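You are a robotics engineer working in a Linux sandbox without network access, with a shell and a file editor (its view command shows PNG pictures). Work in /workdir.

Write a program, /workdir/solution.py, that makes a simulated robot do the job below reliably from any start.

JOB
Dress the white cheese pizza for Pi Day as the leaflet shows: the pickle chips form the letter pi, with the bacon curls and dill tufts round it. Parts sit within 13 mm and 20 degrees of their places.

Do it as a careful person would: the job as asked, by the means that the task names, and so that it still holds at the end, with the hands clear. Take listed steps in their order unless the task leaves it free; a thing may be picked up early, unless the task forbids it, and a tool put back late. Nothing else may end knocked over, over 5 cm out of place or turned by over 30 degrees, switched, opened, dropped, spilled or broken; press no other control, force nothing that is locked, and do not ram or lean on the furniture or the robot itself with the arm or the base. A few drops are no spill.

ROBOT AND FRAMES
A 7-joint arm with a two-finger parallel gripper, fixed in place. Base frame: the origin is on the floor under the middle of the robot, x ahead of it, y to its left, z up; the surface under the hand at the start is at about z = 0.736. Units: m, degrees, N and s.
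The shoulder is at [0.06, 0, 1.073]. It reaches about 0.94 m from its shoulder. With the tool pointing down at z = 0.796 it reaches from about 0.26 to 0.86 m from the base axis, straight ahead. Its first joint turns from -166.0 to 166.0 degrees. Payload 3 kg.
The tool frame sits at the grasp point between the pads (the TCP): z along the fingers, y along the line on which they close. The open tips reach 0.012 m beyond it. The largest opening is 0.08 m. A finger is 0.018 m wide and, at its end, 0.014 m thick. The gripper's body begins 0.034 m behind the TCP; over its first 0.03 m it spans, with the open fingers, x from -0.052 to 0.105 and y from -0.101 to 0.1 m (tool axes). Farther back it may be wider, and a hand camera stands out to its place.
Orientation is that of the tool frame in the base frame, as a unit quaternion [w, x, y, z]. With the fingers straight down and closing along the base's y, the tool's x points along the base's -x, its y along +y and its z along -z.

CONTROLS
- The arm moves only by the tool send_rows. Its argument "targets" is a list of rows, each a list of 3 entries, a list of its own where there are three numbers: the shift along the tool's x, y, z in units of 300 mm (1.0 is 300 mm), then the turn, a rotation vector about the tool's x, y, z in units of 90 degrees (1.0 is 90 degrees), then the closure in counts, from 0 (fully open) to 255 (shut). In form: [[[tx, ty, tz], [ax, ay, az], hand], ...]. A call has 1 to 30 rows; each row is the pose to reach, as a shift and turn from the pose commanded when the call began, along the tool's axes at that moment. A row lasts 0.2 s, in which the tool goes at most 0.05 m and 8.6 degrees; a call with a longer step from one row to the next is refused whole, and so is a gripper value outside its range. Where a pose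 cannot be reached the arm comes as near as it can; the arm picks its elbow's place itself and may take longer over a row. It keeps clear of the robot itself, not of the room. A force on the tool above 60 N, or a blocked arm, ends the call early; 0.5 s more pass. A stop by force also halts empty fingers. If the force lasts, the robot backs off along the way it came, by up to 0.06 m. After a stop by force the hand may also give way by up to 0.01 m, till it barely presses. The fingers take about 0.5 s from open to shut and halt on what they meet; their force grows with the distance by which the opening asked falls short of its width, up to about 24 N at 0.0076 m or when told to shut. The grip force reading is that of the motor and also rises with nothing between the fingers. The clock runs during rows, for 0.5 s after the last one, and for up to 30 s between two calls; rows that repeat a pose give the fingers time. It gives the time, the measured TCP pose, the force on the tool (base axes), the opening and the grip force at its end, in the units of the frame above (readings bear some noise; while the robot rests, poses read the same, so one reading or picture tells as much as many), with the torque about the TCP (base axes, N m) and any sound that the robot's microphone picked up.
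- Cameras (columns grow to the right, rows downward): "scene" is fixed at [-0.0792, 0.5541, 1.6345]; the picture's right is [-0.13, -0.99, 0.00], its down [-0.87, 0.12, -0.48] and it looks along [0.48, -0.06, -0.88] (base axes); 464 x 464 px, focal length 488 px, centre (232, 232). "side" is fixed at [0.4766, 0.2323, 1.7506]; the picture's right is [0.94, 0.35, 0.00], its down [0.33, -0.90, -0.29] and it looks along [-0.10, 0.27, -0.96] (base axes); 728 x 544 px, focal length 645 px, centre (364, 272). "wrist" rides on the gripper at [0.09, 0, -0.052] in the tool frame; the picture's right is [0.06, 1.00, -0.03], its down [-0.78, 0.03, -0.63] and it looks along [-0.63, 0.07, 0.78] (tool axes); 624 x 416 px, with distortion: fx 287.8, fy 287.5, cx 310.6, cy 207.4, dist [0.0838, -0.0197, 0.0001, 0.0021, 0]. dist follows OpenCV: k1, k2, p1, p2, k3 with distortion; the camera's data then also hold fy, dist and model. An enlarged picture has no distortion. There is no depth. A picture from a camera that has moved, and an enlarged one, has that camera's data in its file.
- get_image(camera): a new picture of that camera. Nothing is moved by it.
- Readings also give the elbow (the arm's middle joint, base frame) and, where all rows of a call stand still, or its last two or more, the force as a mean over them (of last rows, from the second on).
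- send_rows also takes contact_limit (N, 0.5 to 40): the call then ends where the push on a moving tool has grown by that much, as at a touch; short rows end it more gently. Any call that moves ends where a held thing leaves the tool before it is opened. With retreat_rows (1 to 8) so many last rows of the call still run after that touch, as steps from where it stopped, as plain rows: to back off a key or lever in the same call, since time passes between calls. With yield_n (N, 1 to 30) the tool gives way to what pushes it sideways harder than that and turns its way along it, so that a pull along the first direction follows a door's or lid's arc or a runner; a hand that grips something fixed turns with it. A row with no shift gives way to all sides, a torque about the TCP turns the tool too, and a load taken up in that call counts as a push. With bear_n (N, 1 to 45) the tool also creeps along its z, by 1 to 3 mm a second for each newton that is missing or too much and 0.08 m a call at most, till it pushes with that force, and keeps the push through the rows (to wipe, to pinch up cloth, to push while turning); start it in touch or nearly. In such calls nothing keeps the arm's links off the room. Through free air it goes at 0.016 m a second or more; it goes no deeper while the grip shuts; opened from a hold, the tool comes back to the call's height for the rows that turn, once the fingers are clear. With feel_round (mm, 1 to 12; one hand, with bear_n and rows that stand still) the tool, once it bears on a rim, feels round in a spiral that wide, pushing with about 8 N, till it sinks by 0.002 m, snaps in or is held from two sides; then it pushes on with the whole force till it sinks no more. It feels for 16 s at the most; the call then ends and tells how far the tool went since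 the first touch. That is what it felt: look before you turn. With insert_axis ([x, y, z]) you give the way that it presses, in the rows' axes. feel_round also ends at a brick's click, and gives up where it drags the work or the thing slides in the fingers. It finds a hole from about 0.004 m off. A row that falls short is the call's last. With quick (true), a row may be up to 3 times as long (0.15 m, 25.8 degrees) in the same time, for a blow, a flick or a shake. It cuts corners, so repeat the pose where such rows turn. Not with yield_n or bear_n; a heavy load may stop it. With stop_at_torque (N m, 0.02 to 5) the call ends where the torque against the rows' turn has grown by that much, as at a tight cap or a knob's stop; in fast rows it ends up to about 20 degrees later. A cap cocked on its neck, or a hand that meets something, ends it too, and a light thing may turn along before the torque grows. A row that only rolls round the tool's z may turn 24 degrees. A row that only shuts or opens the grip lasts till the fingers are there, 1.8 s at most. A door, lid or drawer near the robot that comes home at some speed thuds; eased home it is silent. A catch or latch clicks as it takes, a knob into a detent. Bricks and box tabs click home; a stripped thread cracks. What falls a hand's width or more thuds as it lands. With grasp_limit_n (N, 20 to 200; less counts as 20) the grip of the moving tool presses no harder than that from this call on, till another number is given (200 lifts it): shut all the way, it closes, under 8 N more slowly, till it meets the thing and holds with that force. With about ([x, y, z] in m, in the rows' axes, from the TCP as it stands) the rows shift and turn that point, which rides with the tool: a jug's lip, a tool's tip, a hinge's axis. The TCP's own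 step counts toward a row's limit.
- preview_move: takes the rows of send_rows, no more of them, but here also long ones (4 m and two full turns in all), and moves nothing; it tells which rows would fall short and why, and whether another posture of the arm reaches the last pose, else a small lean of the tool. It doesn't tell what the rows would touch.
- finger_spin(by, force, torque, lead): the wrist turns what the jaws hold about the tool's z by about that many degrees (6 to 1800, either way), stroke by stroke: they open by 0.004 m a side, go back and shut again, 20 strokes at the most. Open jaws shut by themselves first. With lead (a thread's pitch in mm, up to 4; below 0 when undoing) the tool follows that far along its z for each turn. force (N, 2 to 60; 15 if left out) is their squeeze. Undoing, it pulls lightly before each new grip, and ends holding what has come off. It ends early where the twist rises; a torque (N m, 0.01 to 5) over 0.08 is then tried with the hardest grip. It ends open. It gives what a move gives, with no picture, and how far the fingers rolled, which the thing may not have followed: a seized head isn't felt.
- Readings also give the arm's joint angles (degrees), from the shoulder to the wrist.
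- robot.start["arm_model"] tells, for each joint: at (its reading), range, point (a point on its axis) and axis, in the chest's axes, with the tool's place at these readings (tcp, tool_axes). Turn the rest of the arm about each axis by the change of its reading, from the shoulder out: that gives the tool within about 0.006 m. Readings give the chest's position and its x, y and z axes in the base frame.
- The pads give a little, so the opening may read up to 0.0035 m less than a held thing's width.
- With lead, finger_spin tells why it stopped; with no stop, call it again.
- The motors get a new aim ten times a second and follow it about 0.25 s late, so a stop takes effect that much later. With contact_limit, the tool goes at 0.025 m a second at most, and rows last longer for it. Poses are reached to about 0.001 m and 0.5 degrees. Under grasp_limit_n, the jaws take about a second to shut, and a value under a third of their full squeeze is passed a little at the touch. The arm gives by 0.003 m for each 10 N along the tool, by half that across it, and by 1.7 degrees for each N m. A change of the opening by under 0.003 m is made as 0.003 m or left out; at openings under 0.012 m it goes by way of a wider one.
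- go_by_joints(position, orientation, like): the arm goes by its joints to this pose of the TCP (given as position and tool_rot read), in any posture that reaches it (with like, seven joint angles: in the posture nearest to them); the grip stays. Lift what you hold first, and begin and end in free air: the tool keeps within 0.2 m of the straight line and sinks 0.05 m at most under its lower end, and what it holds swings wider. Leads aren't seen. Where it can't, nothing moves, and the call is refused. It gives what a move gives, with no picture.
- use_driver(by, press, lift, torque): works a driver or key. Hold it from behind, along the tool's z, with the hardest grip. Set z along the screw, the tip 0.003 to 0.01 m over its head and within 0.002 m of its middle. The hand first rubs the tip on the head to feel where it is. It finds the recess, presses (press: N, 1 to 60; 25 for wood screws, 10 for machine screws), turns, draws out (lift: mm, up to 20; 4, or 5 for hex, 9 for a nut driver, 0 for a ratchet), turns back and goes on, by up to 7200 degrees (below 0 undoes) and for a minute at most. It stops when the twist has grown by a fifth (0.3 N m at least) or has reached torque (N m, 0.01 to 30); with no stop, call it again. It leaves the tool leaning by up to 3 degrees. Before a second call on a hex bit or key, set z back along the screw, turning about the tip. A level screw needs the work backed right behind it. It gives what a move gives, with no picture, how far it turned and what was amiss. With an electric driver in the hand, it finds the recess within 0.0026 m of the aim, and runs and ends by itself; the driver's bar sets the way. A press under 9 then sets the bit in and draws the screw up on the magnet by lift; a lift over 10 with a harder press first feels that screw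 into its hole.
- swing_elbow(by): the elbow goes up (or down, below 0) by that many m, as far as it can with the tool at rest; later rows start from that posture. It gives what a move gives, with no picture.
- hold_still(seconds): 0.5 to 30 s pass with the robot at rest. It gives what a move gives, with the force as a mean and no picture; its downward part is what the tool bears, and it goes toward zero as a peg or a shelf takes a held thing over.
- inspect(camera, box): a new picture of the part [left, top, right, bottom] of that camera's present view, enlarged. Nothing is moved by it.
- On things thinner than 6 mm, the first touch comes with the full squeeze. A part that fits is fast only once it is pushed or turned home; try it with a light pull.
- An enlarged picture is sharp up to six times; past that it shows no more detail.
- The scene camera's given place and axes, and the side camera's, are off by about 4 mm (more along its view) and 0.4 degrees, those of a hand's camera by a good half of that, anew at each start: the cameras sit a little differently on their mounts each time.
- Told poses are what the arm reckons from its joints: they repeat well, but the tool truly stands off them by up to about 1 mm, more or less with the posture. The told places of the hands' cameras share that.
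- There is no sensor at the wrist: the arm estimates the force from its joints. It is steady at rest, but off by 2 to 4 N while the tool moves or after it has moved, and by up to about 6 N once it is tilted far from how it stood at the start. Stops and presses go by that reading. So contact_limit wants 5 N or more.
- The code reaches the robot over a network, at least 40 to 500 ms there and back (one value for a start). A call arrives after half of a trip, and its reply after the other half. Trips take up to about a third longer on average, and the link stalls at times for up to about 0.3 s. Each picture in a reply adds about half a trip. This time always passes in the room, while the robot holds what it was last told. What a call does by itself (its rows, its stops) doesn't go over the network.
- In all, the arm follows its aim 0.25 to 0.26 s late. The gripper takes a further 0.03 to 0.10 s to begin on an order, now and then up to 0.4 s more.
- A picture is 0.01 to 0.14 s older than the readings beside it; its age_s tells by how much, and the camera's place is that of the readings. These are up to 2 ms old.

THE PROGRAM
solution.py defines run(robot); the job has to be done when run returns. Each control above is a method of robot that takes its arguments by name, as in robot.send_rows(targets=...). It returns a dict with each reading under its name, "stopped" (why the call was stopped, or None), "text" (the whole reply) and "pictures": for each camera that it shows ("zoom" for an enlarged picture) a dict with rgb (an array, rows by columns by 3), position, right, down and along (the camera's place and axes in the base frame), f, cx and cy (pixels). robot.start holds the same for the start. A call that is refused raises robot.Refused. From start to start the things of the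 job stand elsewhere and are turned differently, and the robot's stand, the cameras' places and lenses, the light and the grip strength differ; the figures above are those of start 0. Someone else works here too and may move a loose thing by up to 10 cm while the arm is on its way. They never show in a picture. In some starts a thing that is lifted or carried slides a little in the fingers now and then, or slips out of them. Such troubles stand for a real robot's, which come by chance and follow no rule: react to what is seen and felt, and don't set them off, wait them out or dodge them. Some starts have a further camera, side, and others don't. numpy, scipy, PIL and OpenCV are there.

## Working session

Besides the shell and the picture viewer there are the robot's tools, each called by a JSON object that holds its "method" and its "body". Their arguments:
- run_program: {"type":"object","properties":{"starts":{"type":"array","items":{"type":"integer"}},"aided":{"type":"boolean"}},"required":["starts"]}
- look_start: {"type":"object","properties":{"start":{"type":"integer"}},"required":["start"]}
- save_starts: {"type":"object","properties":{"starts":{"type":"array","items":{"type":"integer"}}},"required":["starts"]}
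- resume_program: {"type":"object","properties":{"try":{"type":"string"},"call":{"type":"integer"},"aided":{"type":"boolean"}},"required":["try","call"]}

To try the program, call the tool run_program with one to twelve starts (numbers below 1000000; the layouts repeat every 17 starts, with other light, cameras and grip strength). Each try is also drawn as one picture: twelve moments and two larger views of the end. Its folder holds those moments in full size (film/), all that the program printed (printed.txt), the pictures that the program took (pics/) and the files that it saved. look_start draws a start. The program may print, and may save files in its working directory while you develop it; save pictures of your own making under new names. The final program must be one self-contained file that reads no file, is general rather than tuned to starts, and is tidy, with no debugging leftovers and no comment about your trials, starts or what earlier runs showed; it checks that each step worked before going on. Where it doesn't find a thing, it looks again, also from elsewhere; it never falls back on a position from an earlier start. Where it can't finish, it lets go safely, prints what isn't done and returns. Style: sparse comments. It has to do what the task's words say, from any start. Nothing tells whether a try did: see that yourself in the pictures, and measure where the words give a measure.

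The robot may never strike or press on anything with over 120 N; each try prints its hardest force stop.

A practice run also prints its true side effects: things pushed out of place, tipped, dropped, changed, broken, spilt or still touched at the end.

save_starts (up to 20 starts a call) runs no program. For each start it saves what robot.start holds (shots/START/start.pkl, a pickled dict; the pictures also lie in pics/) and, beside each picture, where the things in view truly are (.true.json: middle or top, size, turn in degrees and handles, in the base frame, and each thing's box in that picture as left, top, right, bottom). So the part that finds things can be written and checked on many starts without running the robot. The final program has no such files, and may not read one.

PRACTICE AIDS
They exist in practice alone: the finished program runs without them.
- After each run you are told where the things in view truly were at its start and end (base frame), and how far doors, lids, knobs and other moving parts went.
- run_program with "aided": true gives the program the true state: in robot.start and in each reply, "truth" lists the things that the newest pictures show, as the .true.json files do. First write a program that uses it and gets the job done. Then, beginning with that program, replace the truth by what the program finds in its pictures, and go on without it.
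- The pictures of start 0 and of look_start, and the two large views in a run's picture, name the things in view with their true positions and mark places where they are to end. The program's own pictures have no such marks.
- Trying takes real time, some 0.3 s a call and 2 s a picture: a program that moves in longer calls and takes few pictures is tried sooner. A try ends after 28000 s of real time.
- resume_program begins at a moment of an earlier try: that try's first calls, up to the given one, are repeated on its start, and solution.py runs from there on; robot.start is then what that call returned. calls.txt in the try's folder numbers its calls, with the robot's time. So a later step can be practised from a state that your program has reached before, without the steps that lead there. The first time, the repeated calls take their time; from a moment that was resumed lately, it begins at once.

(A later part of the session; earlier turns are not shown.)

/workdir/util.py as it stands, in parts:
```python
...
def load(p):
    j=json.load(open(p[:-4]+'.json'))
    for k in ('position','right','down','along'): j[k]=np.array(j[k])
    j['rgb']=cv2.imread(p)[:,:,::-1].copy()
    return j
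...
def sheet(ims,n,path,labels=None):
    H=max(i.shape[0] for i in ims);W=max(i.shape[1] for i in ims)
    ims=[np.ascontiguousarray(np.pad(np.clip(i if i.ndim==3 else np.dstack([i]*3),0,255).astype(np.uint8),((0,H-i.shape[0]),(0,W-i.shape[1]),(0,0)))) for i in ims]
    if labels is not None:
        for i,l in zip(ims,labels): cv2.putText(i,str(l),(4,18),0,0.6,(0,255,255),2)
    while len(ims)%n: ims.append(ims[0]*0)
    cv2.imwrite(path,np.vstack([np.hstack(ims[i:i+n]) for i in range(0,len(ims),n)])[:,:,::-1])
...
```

```bash
cd /workdir && grep -E "^==|joint angles|elbow|short" runs/014_start33/t.txt | grep -v chest | cut -c1-200 | head -22; python - <<'E'
import pickle,glob,numpy as np
for f in sorted(glob.glob('/workdir/runs/01[23]_start*/log.pkl'))[::3]:
    L=pickle.load(open(f,'rb'))
    print(f, L[-1][1]['start']['joint angles'])
    last=None
    for l in L[:-1][:16]:
        j=l[2]['joint angles']
        if last is None or list(j)!=list(last): print('  ',l[0],np.round(j).astype(int))
        last=j
print(L[-1][1]['start']['arm_model'])
print(L[0][2].keys())
E
```

```text
== [0.3281 0.313  1.2325] 48.6 8.8 rows 16
joint angles: [102.9, -43.4, -37.0, 126.6, -28.1, 82.5, 25.9]
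elbow: [0.146, -0.1541, 1.3479]
== [0.4703 0.4742 1.0938] 48.6 32.6 rows 9
joint angles: [145.3, -7.3, -96.0, 126.2, -17.3, 21.0, 12.8]
elbow: [0.1471, 0.04, 1.3851]
== [0.4399 0.5192 1.2029] 138.6 -27.0 rows 16
joint angles: [163.6, -39.7, -93.0, 95.4, -38.3, 76.6, -12.4]
elbow: [0.2802, 0.0211, 1.313]
out of reach, approached as far as the arm can: row 7 (row 7: joint 1 at its end (1 is at the shoulder); short by 0.009 m and 8.0 degrees)
== [0.5124 0.3359 1.0431] 93.6 15.0 rows 10
joint angles: [148.7, -53.8, -107.2, 135.6, -130.1, 17.8, 104.5]
elbow: [0.331, -0.0731, 1.2401]
== [0.3359 0.5026 1.0431] 3.6 15.0 rows 14
joint angles: [163.1, -98.6, -81.2, 125.2, -118.1, 76.9, 118.7]
elbow: [0.3841, -0.0129, 1.038]
out of reach, approached as far as the arm can: row 7 (row 7: joint 1, 2, 7 at its end (1 is at the shoulder); short by 0.01 m and 4.0 degrees)
== [0.1617 0.486  1.0231] 77.5 15.0 rows 12
joint angles: [163.7, -90.7, -88.1, 134.0, -124.9, 62.1, 91.1]
elbow: [0.386, -0.0099, 1.0719]
out of reach, approached as far as the arm can: row 7 (row 7: joint 1 at its end (1 is at the shoulder); short by 0.016 m and 7.0 degrees)
== [0.2002 0.6327 0.845 ] -12.5 0.0 rows 14
/workdir/runs/012_start17/log.pkl [95.7, 1.0, -0.3, 121.0, -0.1, 58.0, 95.5]
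   over [ 86 -36 -26 128 -17  77  15]
   leaf [ 93   2 -42 126   3  20  -2]
   top [ 92  25 -38  73 -12  90 -84]
   mid [ 77   3 -42 122  20  50 -73]
   mid [ 85   2 -20 123 -16  49  70]
   midp [ 90  -6 -14 138  -3  33   2]
   cal [ 92  40 -18  96  16  46  80]
   cal [78 39 -2 96  2 45 -1]
   cal [ 64  40  15  96 -13  46 -82]
   cal [  50   43   30   95  -28   49 -154]
   hoverp [ 87  36 -15 111  16  35  66]
/workdir/runs/012_start20/log.pkl [51.4, -4.6, 0.6, 123.6, 0.0, 61.0, 51.9]
   over [ 55 -36  -7 131  -5  75   5]
   leaf [ 55  -2 -10 130  -1  20   1]
   top [ 64  15  -7  82 -24  89 -75]
   mid [ 46  -2 -17 128  17  48 -71]
   mid [ 50  -1   9 126 -18  48  71]
   midp [ 57   0  16 129   0  35   0]
   cal [72 44  1 84 -1 51 90]
   cal [ 59  46  17  84 -16  52   9]
   cal [ 48  50  32  83 -30  56 -75]
   cal [  40   55   44   82  -42   59 -149]
   hoverp [ 66  37   2 106  -2  37  77]
/workdir/runs/012_start23/log.pkl [55.7, -4.5, 0.4, 122.1, 0.0, 62.4, 56.2]
   over [ 55 -32 -12 128  -7  75   6]
   leaf [ 55   2 -16 126   2  20  -2]
   top [ 62  22 -11  72 -22  91 -78]
   mid [ 43   3 -18 122  18  49 -72]
   mid [ 54   2   2 123 -17  49  71]
   midp [ 70 -13  -3 144  -1  35   0]
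   cal [ 71  32  -4 106   3  42  88]
   cal [ 56  32  13 106 -11  43   7]
   cal [ 41  36  29 106 -23  45 -76]
   cal [  29   41   43  104  -36   49 -148]
   hoverp [ 66  27   0 124   0  29  78]
/workdir/runs/012_start26/log.pkl [37.4, -12.3, 0.1, 137.6, 0.0, 54.7, 37.4]
   over [ 43 -28  -2 126  -1  73   2]
   leaf [ 42   5  -2 122   0  20   1]
   top [ 50  24   2  69 -27  93 -77]
   mid [ 28   5  -4 120  18  49 -70]
   mid [ 46   6   9 118 -18  50  72]
   midp [ 64 -15   7 147   3  33  -1]
   cal [ 63  31   8 110  -6  40  94]
   cal [ 48  33  24 110 -20  41  12]
   cal [ 34  38  39 109 -34  45 -68]
   cal [  23   46   52  108  -46   51 -142]
   hoverp [ 58  28   8 125  -8  28  81]
/workdir/runs/013_start29/log.pkl [63.4, -21.1, 25.6, 136.1, 10.0, 63.5, 82.8]
   over [ 60 -34  -9 130  -6  75   5]
   leaf [ 60   0 -12 128  -1  20   0]
   top [ 69  19  -9  76 -23  91 -77]
   mid [ 50   1 -17 124  18  48 -72]
   mid [ 57   0   7 126 -18  48  71]
   midp [ 64  -2  12 132   1  36  -1]
   cal [74 42  4 88 -3 50 92]
   cal [ 61  44  20  88 -18  51  10]
   cal [ 49  49  35  87 -32  55 -72]
   cal [  41   54   47   86  -44   59 -147]
   hoverp [ 69  36   5 109  -5  36  80]
/workdir/runs/013_start32/log.pkl [52.3, -10.3, 39.4, 123.5, 7.2, 64.7, 88.0]
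   over [ 48 -33  -3 129  -2  75   2]
   leaf [ 48  -1  -3 128   0  20   0]
   top [ 55  19   3  76 -27  93 -75]
   mid [ 35   0  -6 124  17  49 -71]
   mid [ 43   1  17 124 -18  49  71]
   midp [ 53  -5  20 136   3  34  -2]
   cal [69 40  5 95 -4 46 92]
   cal [ 55  42  21  94 -19  47  11]
   cal [ 43  47  36  93 -34  51 -71]
   cal [  35   53   48   92  -46   57 -145]
   hoverp [ 65  34   5 115  -5  32  80]
{'at': [52.26, -10.32, 39.37, 123.49, 7.23, 64.7, 88.02], 'range': [[-164.0, 164.0], [-99.0, 99.0], [-164.0, 164.0], [6.0, 174.0], [-164.0, 164.0], [-33.0, 179.0], [-209.0, 119.0]], 'point': [[0.06, 0.0, 0.0], [0.06, 0.0, 0.0], [0.0254, -0.0448, 0.3109], [0.0224, 0.0369, 0.3223], [0.0248, 0.4192, 0.2322], [0.0248, 0.4192, 0.2322], [0.0278, 0.5071, 0.1252]], 'axis': [[0.0, 0.0, 1.0], [-0.7908, 0.6121, 0.0], [-0.1096, -0.1416, 0.9838], [-0.9933, -0.0204, -0.1136], [0.0303, 0.9036, -0.4273], [-0.9994, 0.0336, 0.0002], [-0.0002, 0.0, -1.0]], 'slides': [False, False, False, False, False, False, False], 'tcp': [0.0277, 0.5071, 0.0252], 'tool_axes': [[-1.0, -0.001, 0.0002], [-0.001, 1.0, 0.0], [-0.0002, 0.0, -1.0]]}
dict_keys(['stopped', 'text', 'clock', 'position', 'tool_rot', 'contact_force', 'mean force', 'torque', 'width', 'grip_force', 'joint angles', 'elbow', "joints allow a turn about the tool's z of", 'chest position', 'chest axes', 'truth'])
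```

```bash
cd /workdir && cat >> util.py <<'E'
def getlog(s):
    f=glob.glob(f'/workdir/runs/01[23]_start{s}/log.pkl')[0]
    L=pickle.load(open(f,'rb')); D={}
    for l in L[:-1]: D.setdefault(l[0],[]).append(l)
    return D,L[-1][1]
E
python - <<'E'
from util import *
for k in ('over','leaf','top','farp','farb'):
    ims=[cv2.resize(getlog(s)[0][k][0][1]['rgb'],(400,266),interpolation=cv2.INTER_AREA) for s in range(17,33)]
    sheet(ims,4,f'v/{k}.png',range(17,33))
E
```

```text
(no output)
```

View /workdir/v/over.png

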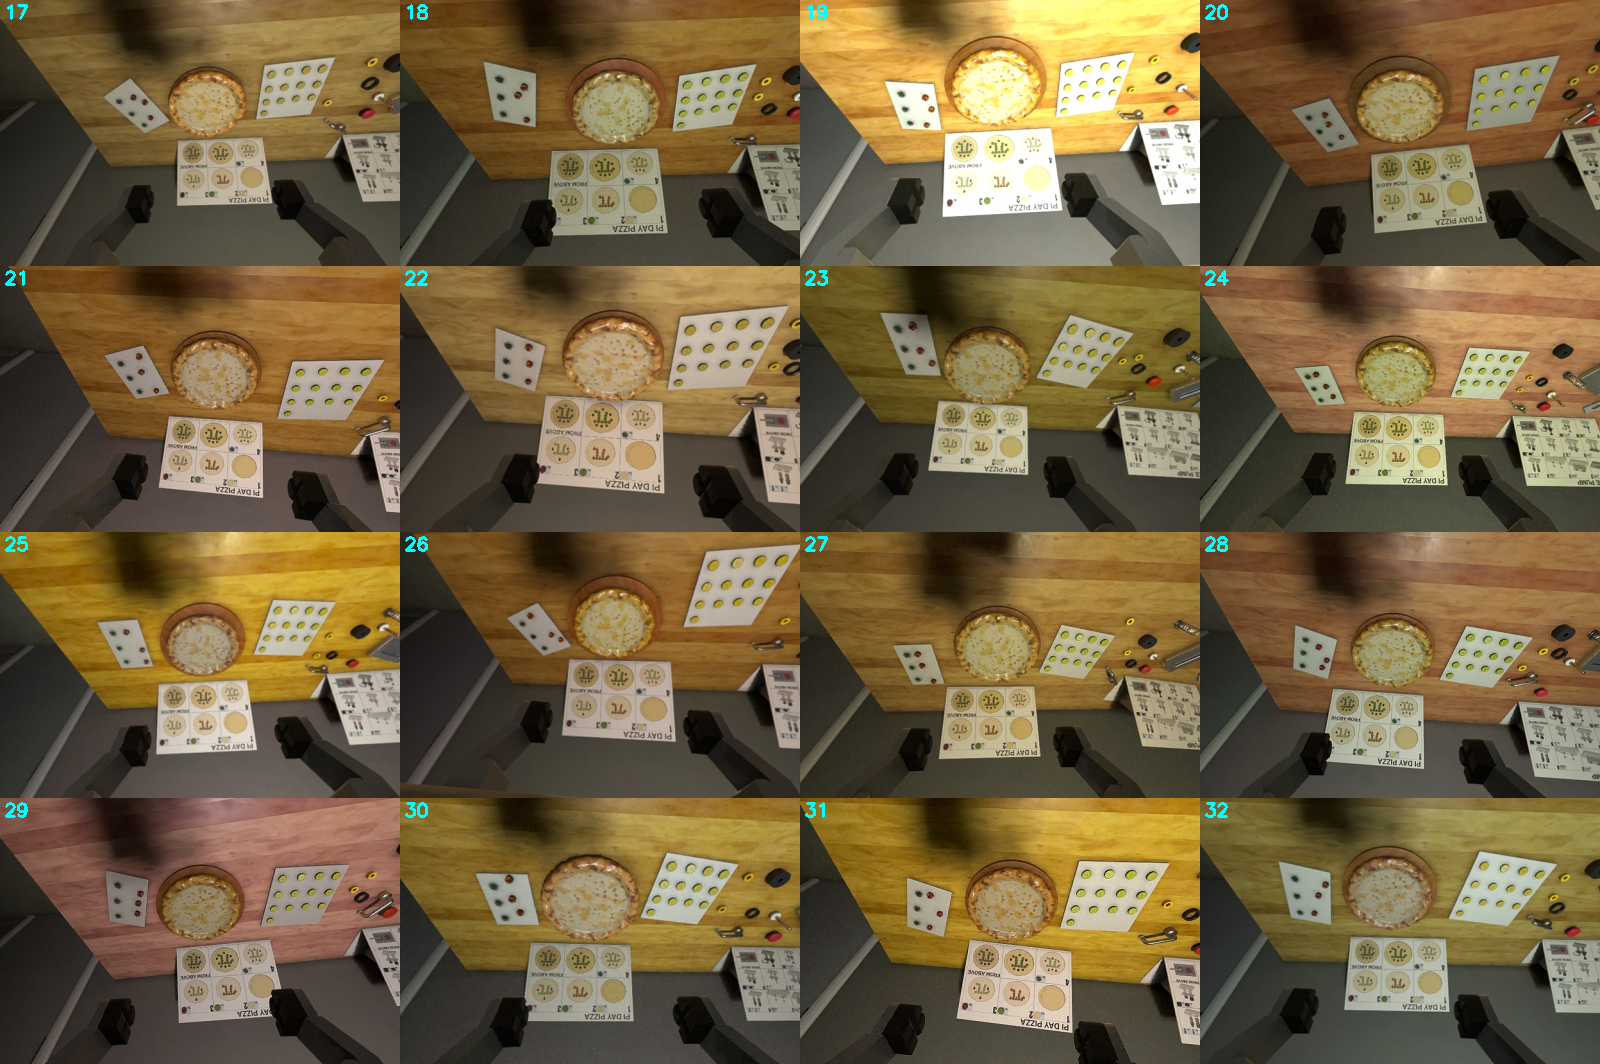

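View /workdir/v/leaf.png

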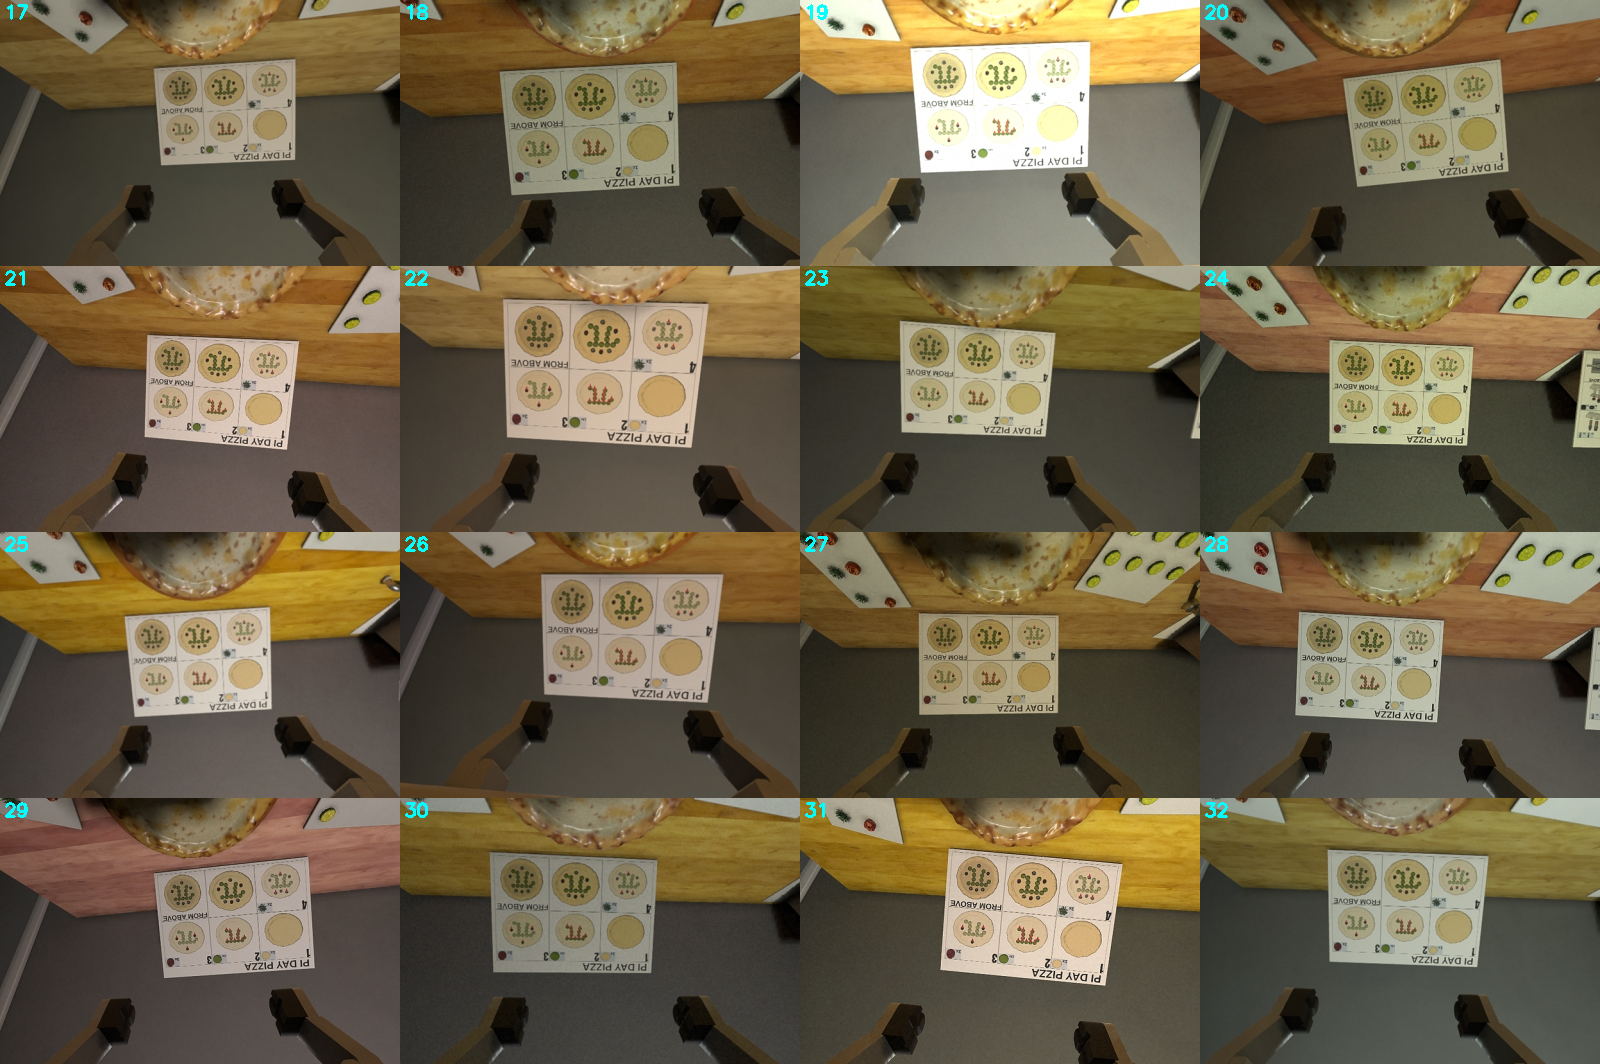

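View /workdir/v/top.png

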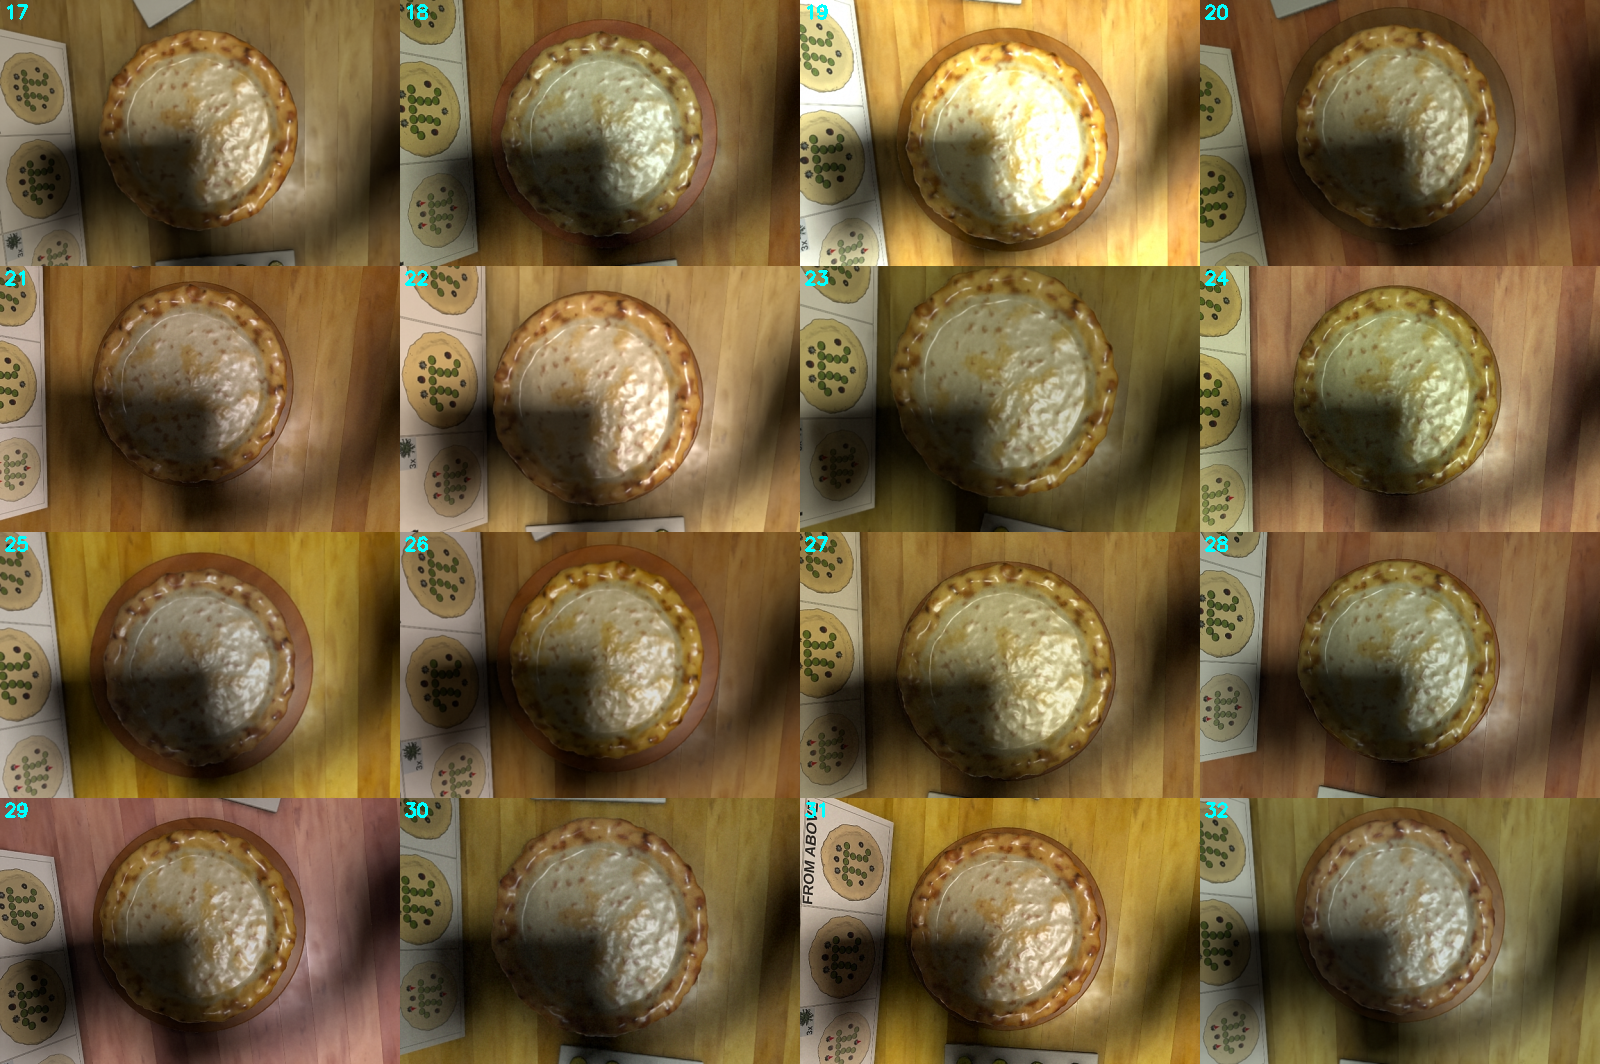

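```bash
cd /workdir && python - <<'E'
from util import *
ims=[];lab=[]
for s in (19,20,23,27):
    D,info=getlog(s)
    for k,i in (('farp',0),('farb',0),('midp',0),('cal',0),('cal',2),('hoverp',1),('near',1),('down',0),('down',-1),('hoverb',-1)):
        if k in D: ims.append(cv2.resize(D[k][i][1]['rgb'],(320,212),interpolation=cv2.INTER_AREA))
        else: ims.append(np.zeros((212,320,3),np.uint8))
        lab.append(f'{s}{k}')
sheet(ims,5,'v/a.png',lab)
for s in range(17,33):
    D,info=getlog(s); t=info['truth']
    print(s,'zb',t[0]['foot_top_z'],round(info['zb'],4),'zc-zb',round(info['zc']-t[0]['foot_top_z'][0],4),t[0]['size'],t[-1]['size'],t[-1]['name'],len(D.get('down',[])))
print(t[0])
E
```

```text
17 zb [0.745, 0.754] 0.7449 zc-zb 0.0194 [0.027, 0.027, 0.009] [0.023, 0.023, 0.013] bacon curl 5
18 zb [0.754, 0.763] 0.7544 zc-zb 0.0205 [0.026, 0.026, 0.009] [0.022, 0.022, 0.013] bacon curl 6
19 zb [0.748, 0.757] 0.7477 zc-zb 0.0195 [0.027, 0.027, 0.009] [0.023, 0.023, 0.013] bacon curl 3
20 zb [0.753, 0.761] 0.7527 zc-zb 0.0203 [0.026, 0.026, 0.009] [0.022, 0.022, 0.013] bacon curl 3
21 zb [0.752, 0.76] 0.7519 zc-zb 0.0183 [0.025, 0.025, 0.008] [0.022, 0.022, 0.013] bacon curl 4
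22 zb [0.741, 0.75] 0.7413 zc-zb 0.0197 [0.028, 0.028, 0.009] [0.024, 0.024, 0.014] bacon curl 3
23 zb [0.757, 0.767] 0.7573 zc-zb 0.0216 [0.029, 0.029, 0.01] [0.025, 0.025, 0.014] bacon curl 6
24 zb [0.745, 0.754] 0.7448 zc-zb 0.0206 [0.027, 0.027, 0.009] [0.023, 0.023, 0.014] bacon curl 3
25 zb [0.748, 0.757] 0.7474 zc-zb 0.0182 [0.026, 0.026, 0.009] [0.022, 0.022, 0.013] bacon curl 6
26 zb [0.747, 0.755] 0.7468 zc-zb 0.0187 [0.025, 0.025, 0.008] [0.022, 0.022, 0.013] bacon curl 2
27 zb [0.75, 0.759] 0.75 zc-zb 0.0213 [0.028, 0.028, 0.009] [0.024, 0.024, 0.014] bacon curl 2
28 zb [0.742, 0.751] 0.742 zc-zb 0.0205 [0.027, 0.027, 0.009] [0.023, 0.023, 0.013] bacon curl 5
29 zb [0.755, 0.764] 0.7553 zc-zb 0.0188 [0.026, 0.026, 0.009] [0.022, 0.022, 0.013] bacon curl 6
30 zb [0.742, 0.752] 0.7426 zc-zb 0.0227 [0.029, 0.029, 0.01] [0.024, 0.024, 0.014] bacon curl 5
31 zb [0.741, 0.75] 0.7419 zc-zb 0.0199 [0.026, 0.026, 0.009] [0.022, 0.022, 0.013] bacon curl 2
32 zb [0.742, 0.751] 0.7427 zc-zb 0.0201 [0.025, 0.025, 0.008] [0.022, 0.022, 0.013] bacon curl 4
{'name': 'pickle chip', 'centre': [0.266, 0.567, 0.747], 'size': [0.025, 0.025, 0.008], 'yaw': -45.0, 'tilt': 0, 'foot_top_z': [0.742, 0.751]}
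```

View /workdir/v/a.png

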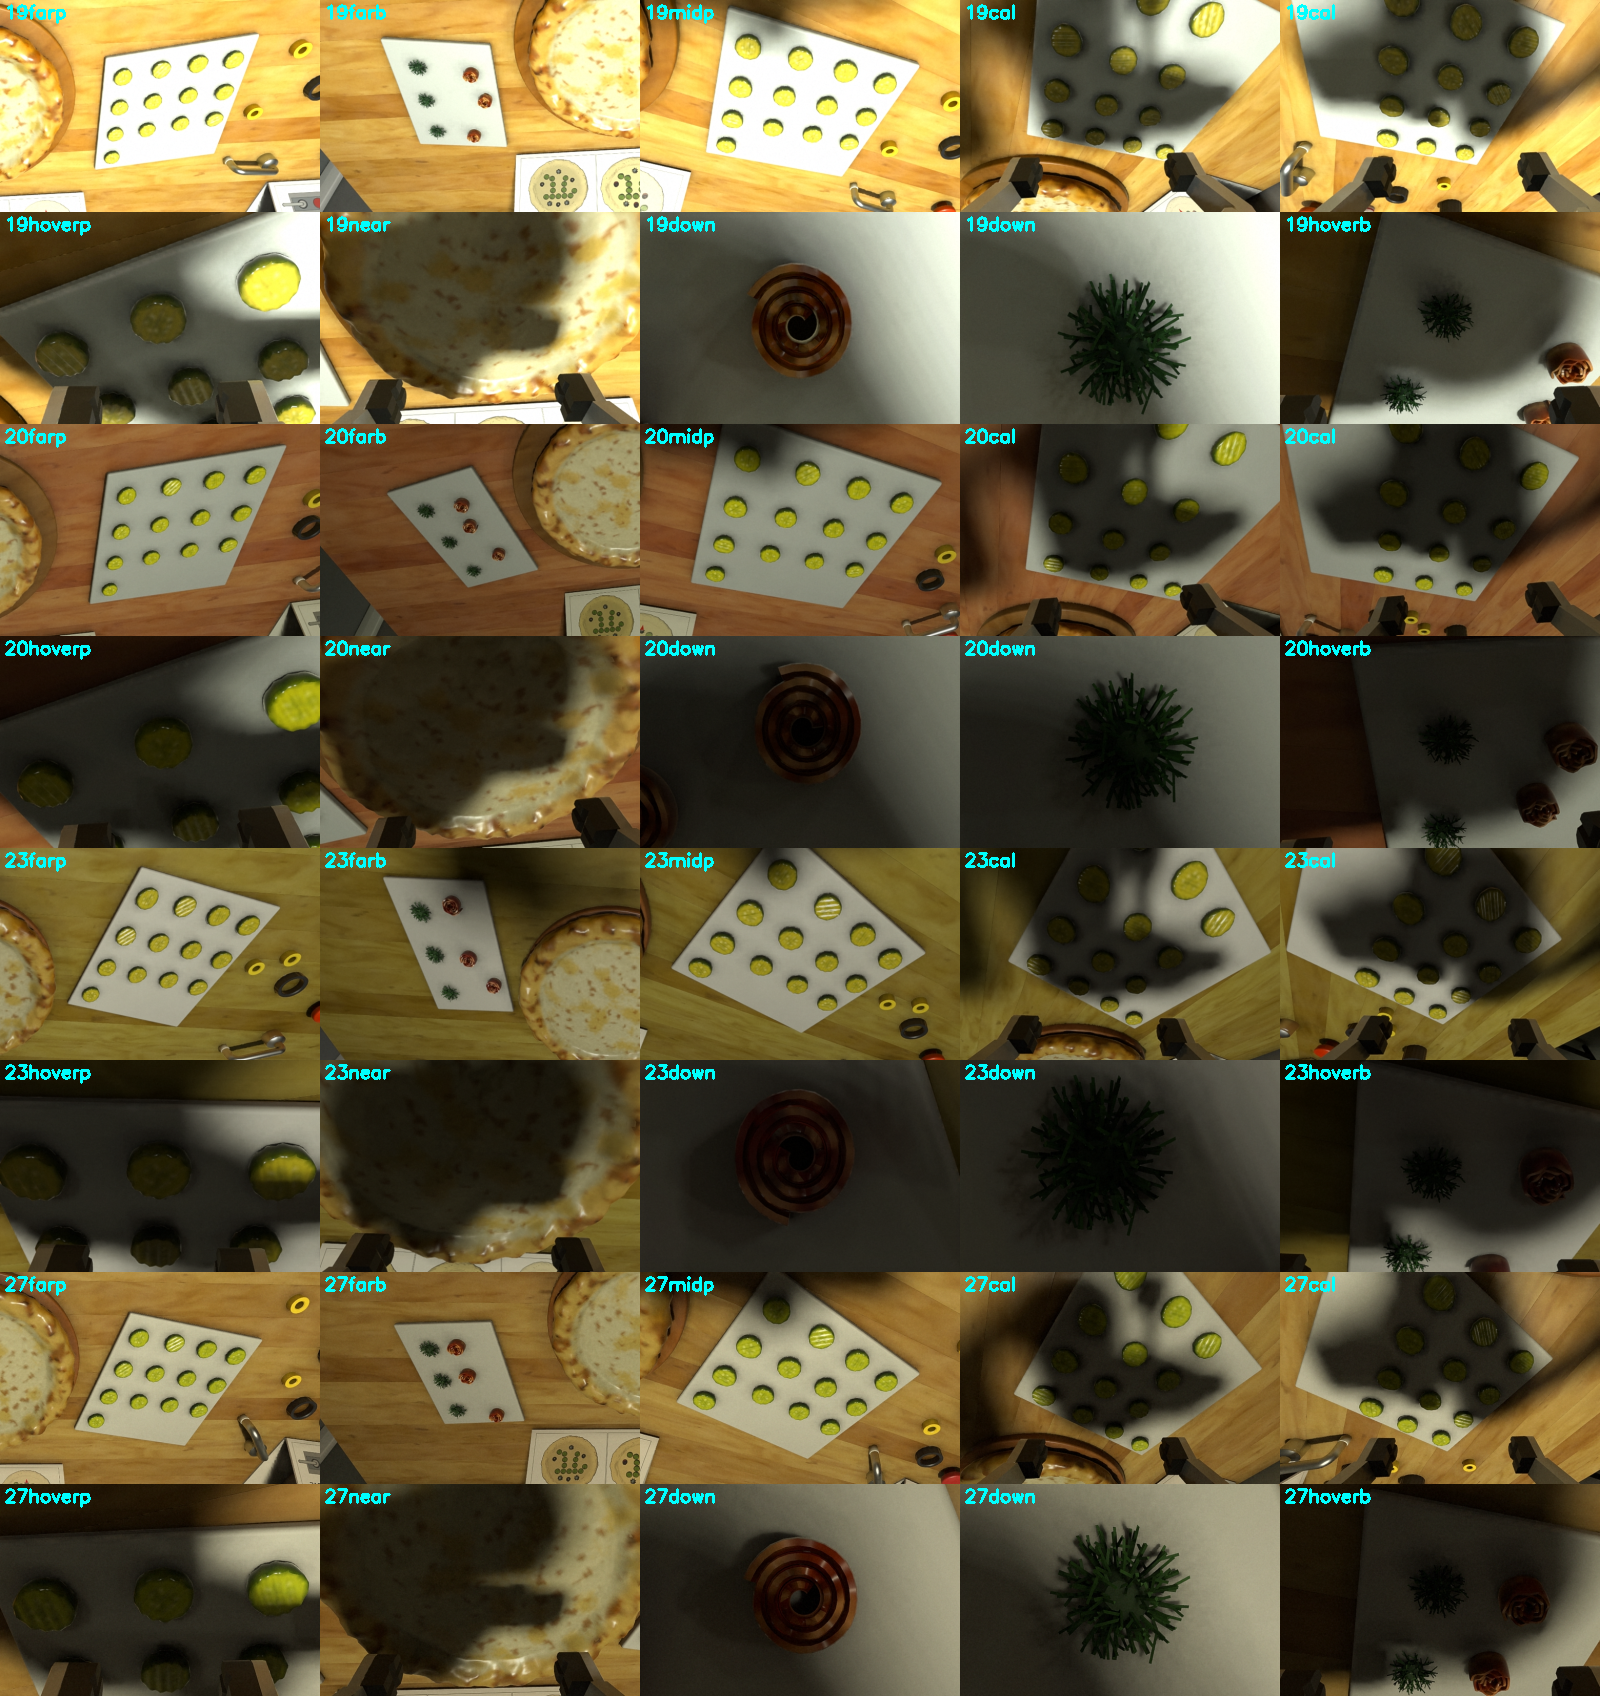

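```bash
mkdir -p /workdir/src && cd /workdir && cat > src/a_core.py <<'E'
"""Dresses the pizza as the leaflet behind it shows.

Places on the table are complex numbers x + iy in the base frame; angles are in degrees.
"""
from dataclasses import dataclass, replace

import cv2
import numpy as np
from scipy import ndimage
from scipy.optimize import least_squares, linear_sum_assignment, minimize
from scipy.signal import fftconvolve
from scipy.spatial.transform import Rotation

CHIP, CURL, TUFT = 'pickle chip', 'bacon curl', 'dill tuft'
KINDS = (CHIP, CURL, TUFT)
HEIGHT_PER_RADIUS = {CHIP: .66, CURL: 1.16, TUFT: .95}
SYMMETRY = {CHIP: 180, CURL: 360, TUFT: 360}
TABLE = .736
SHOULDER = np.array([.06, 0, 1.073])
UP = np.array([0, 0, 1.])


class Trouble(Exception):
    pass


def spin(degrees):
    return np.exp(1j * np.radians(degrees))


def wrap(degrees, period=360):
    return (degrees + period / 2) % period - period / 2


def point(xy, z=0.):
    return np.stack(np.broadcast_arrays(np.real(xy), np.imag(xy), z), -1)


def level(points):
    return points[..., 0] + 1j * points[..., 1]


def bearing(xy):
    return np.angle(xy - level(SHOULDER), deg=True)


def grid(half, step):
    line = np.arange(-round(half / step), round(half / step) + 1) * step
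    return line + 1j * line[:, None]


def blur(image, sigma):
    return cv2.GaussianBlur(np.asarray(image, np.float32), (0, 0), sigma)


def disc(radius):
    return (abs(grid(radius, 1)) <= radius).astype(np.uint8)


def opened(mask, radius):
    return cv2.morphologyEx(mask.astype(np.uint8), cv2.MORPH_OPEN, disc(radius)) > 0


def blobs(mask, smallest, largest=np.inf):
    count, labels, stats, _ = cv2.connectedComponentsWithStats(mask.astype(np.uint8))
    return [labels == i for i in range(1, count) if smallest <= stats[i, cv2.CC_STAT_AREA] <= largest]


def tones(rgb):
    """Logarithmic brightness, red against green and green against blue."""
    r, g, b = np.moveaxis(np.log(rgb + 4), -1, 0)
    return (r + g + b) / 3, r - g, g - b


def gradient(image):
    return (cv2.Sobel(image, -1, 1, 0) + 1j * cv2.Sobel(image, -1, 0, 1)) / 8


def edges(rgb, sigma, span):
    """Edge strength against that nearby, with the normal's angle doubled."""
    light, red, yellow = tones(blur(rgb, sigma))
    field = np.nan_to_num(sum(gradient(tone) ** 2 for tone in (light, 2 * red, yellow)))
    field /= np.sqrt(abs(field) + 1e-9)
    return field / (blur(abs(field), span) + .01)


class View:
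    """A picture with its camera."""

    def __init__(self, picture):
        self.rgb = np.asarray(picture['rgb'], np.float32)
        self.eye = np.array(picture['position'], float)
        self.axes = np.stack([picture[k] for k in ('right', 'down', 'along')], 1)
        self.focal = picture['f']
        self.centre = np.array([picture['cx'], picture['cy']]) - .5
        self.mount = np.zeros(6)

    def project(self, points):
        turn = Rotation.from_rotvec(self.mount[3:]).as_matrix()
        local = ((points - self.eye) @ self.axes - self.mount[:3]) @ turn
        return local[..., :2] / np.maximum(local[..., 2:], 1e-3) * self.focal + self.centre

    def sample(self, points):
        """Colours at a 2D array of points; NaN outside the picture."""
        pixels = self.project(points).astype(np.float32)
        rows, columns = pixels.shape[0] // 2, pixels.shape[1] // 2
        stride = np.linalg.norm(pixels[rows, columns] - pixels[rows - 1, columns - 1])
        source = blur(self.rgb, stride / 4) if 2 < stride < 30 else self.rgb
        return cv2.remap(source, pixels, None, cv2.INTER_LINEAR, borderValue=(np.nan,) * 3)

    def slant(self, spot):
        """How far a point seems to move outward for each metre that it rises."""
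        return level(spot - self.eye) / (self.eye[2] - spot[..., 2])
E
cat > src/b_leaf.py <<'E'


@dataclass
class Page:
    """The leaflet's plane, from its lower left corner."""
    corner: np.ndarray
    right: np.ndarray
    up: np.ndarray
    size: complex

    def at(self, spots):
        return self.corner + np.multiply.outer(np.real(spots), self.right) + np.multiply.outer(np.imag(spots), self.up)

    def distance(self, points):
        offset = points - self.corner
        nearest = np.clip(offset @ self.right, 0, self.size.real) + 1j * np.clip(offset @ self.up, 0, self.size.imag)
        return np.linalg.norm(points - self.at(nearest), axis=-1)


def find_page(view, pizza, table):
    """The bright rectangle that stands on the table nearest to the pizza."""
    def page(v):
        along = np.exp(1j * v[2])
        return Page(np.array([v[0], v[1], table]), point(along), point(1j * along * np.sin(v[3]), np.cos(v[3])), v[4] + 1j * v[5])

    def corners(v):
        return view.project(page(v).at(np.array([0, v[4], v[4] + 1j * v[5], 1j * v[5]])))

    behind = pizza + (.2 + .2j) * spin(bearing(pizza))
    guess = [behind.real, behind.imag, np.radians(bearing(pizza) - 90), .5, .4, .28]
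    expected = corners(guess) - corners(guess).mean(0)
    blue = blur(view.rgb[..., 2], .8)
    found = []
    for threshold in np.percentile(blue, 98) * np.arange(.4, .99, .03):
        for contour in cv2.findContours(opened(blue > threshold, 1).astype(np.uint8), cv2.RETR_EXTERNAL, cv2.CHAIN_APPROX_NONE)[0]:
            quad = cv2.approxPolyDP(cv2.convexHull(contour), 6, True)[:, 0]
            area = cv2.contourArea(contour)
            if len(quad) != 4 or area < .03 * blue.size or abs(area / cv2.contourArea(quad) - 1) > .04:
                continue
            quad = quad[linear_sum_assignment(-expected @ (quad - quad.mean(0)).T)[1]]
            rim = contour[:, 0].astype(np.float32)
            sides = []
            for a, b in zip(level(quad), np.roll(level(quad), -1)):
                along = (level(rim) - a) / (b - a)
                near = rim[(abs(along.imag * abs(b - a)) < 6) & (abs(along.real - .5) < .52)]
                dx, dy, x, y = cv2.fitLine(near, cv2.DIST_L1, 0, .01, .01)[:, 0]
                sides.append(np.cross([x, y, 1.], [dx, dy, 0.]))
            meets = np.cross(np.roll(sides, 1, 0), sides)
            fit = least_squares(lambda v: (corners(v) - meets[:, :2] / meets[:, 2:]).ravel(), guess)
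            sheet = page(fit.x)
            if fit.cost < 8 and abs(fit.x[3]) < 1 and sheet.distance(point(pizza, table)) < .35:
                sharpness = abs(gradient(blue))[contour[:, 0, 1], contour[:, 0, 0]].mean()
                found.append((sharpness * area / (2 + fit.cost), sheet))
    return max(found, key=lambda item: item[0])[1] if found else None
E
cat > build.py <<'E'
import glob,sys
s=''.join(open(f).read() for f in sorted(glob.glob('/workdir/src/[a-y]_*.py')))
open('/workdir/sol.py','w').write(s)
if len(sys.argv)>1:
    open('/workdir/solution.py','w').write(s+(open('/workdir/src/z_debug.py').read() if sys.argv[1]=='debug' else ''))
E
python build.py; cat > t1.py <<'E'
import util,time,numpy as np
from sol import *
ims=[]
for s in range(17,33):
    D,info=util.getlog(s); t=time.time()
    v=View(D['leaf'][0][1]); p=find_page(v,level(info['P']),info['zb']-.009)
    if p is None: print(s,None); continue
    print(s,np.round(p.size,4),round(p.size.real/p.size.imag,4),np.degrees(np.arccos(p.up[2])).round(1),p.distance(info['P']).round(3),round(time.time()-t,2))
    if s in (19,22,29,31):
        g=(grid(.2,.0005)+p.size/2)[::-1][110:-110]
        ims.append(np.nan_to_num(v.sample(p.at(g))))
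util.sheet(ims,2,'v/a.png')
E
python t1.py
```

```text
17 (0.3947+0.2819j) 1.4001 27.4 0.213 0.13
18 (0.4437+0.3168j) 1.4006 27.5 0.205 0.12
19 (0.4394+0.3137j) 1.4004 27.8 0.201 0.14
20 (0.421+0.3004j) 1.4014 27.5 0.24 0.11
21 (0.3925+0.2801j) 1.4014 27.7 0.245 0.15
22 (0.455+0.3245j) 1.4022 27.8 0.187 0.08
23 (0.4152+0.2962j) 1.4016 27.8 0.185 0.1
24 (0.4408+0.3145j) 1.4013 28.3 0.232 0.13
25 (0.4397+0.314j) 1.4002 27.2 0.221 0.1
26 (0.4389+0.3137j) 1.3992 27.5 0.18 0.13
27 (0.409+0.2922j) 1.3997 28.2 0.214 0.09
28 (0.4112+0.2937j) 1.4001 27.8 0.224 0.08
29 (0.4118+0.2938j) 1.4017 28.2 0.21 0.06
30 (0.4065+0.2901j) 1.4013 27.6 0.214 0.1
31 (0.4162+0.2971j) 1.4009 27.7 0.189 0.11
32 (0.4012+0.2864j) 1.4008 27.9 0.217 0.11
```

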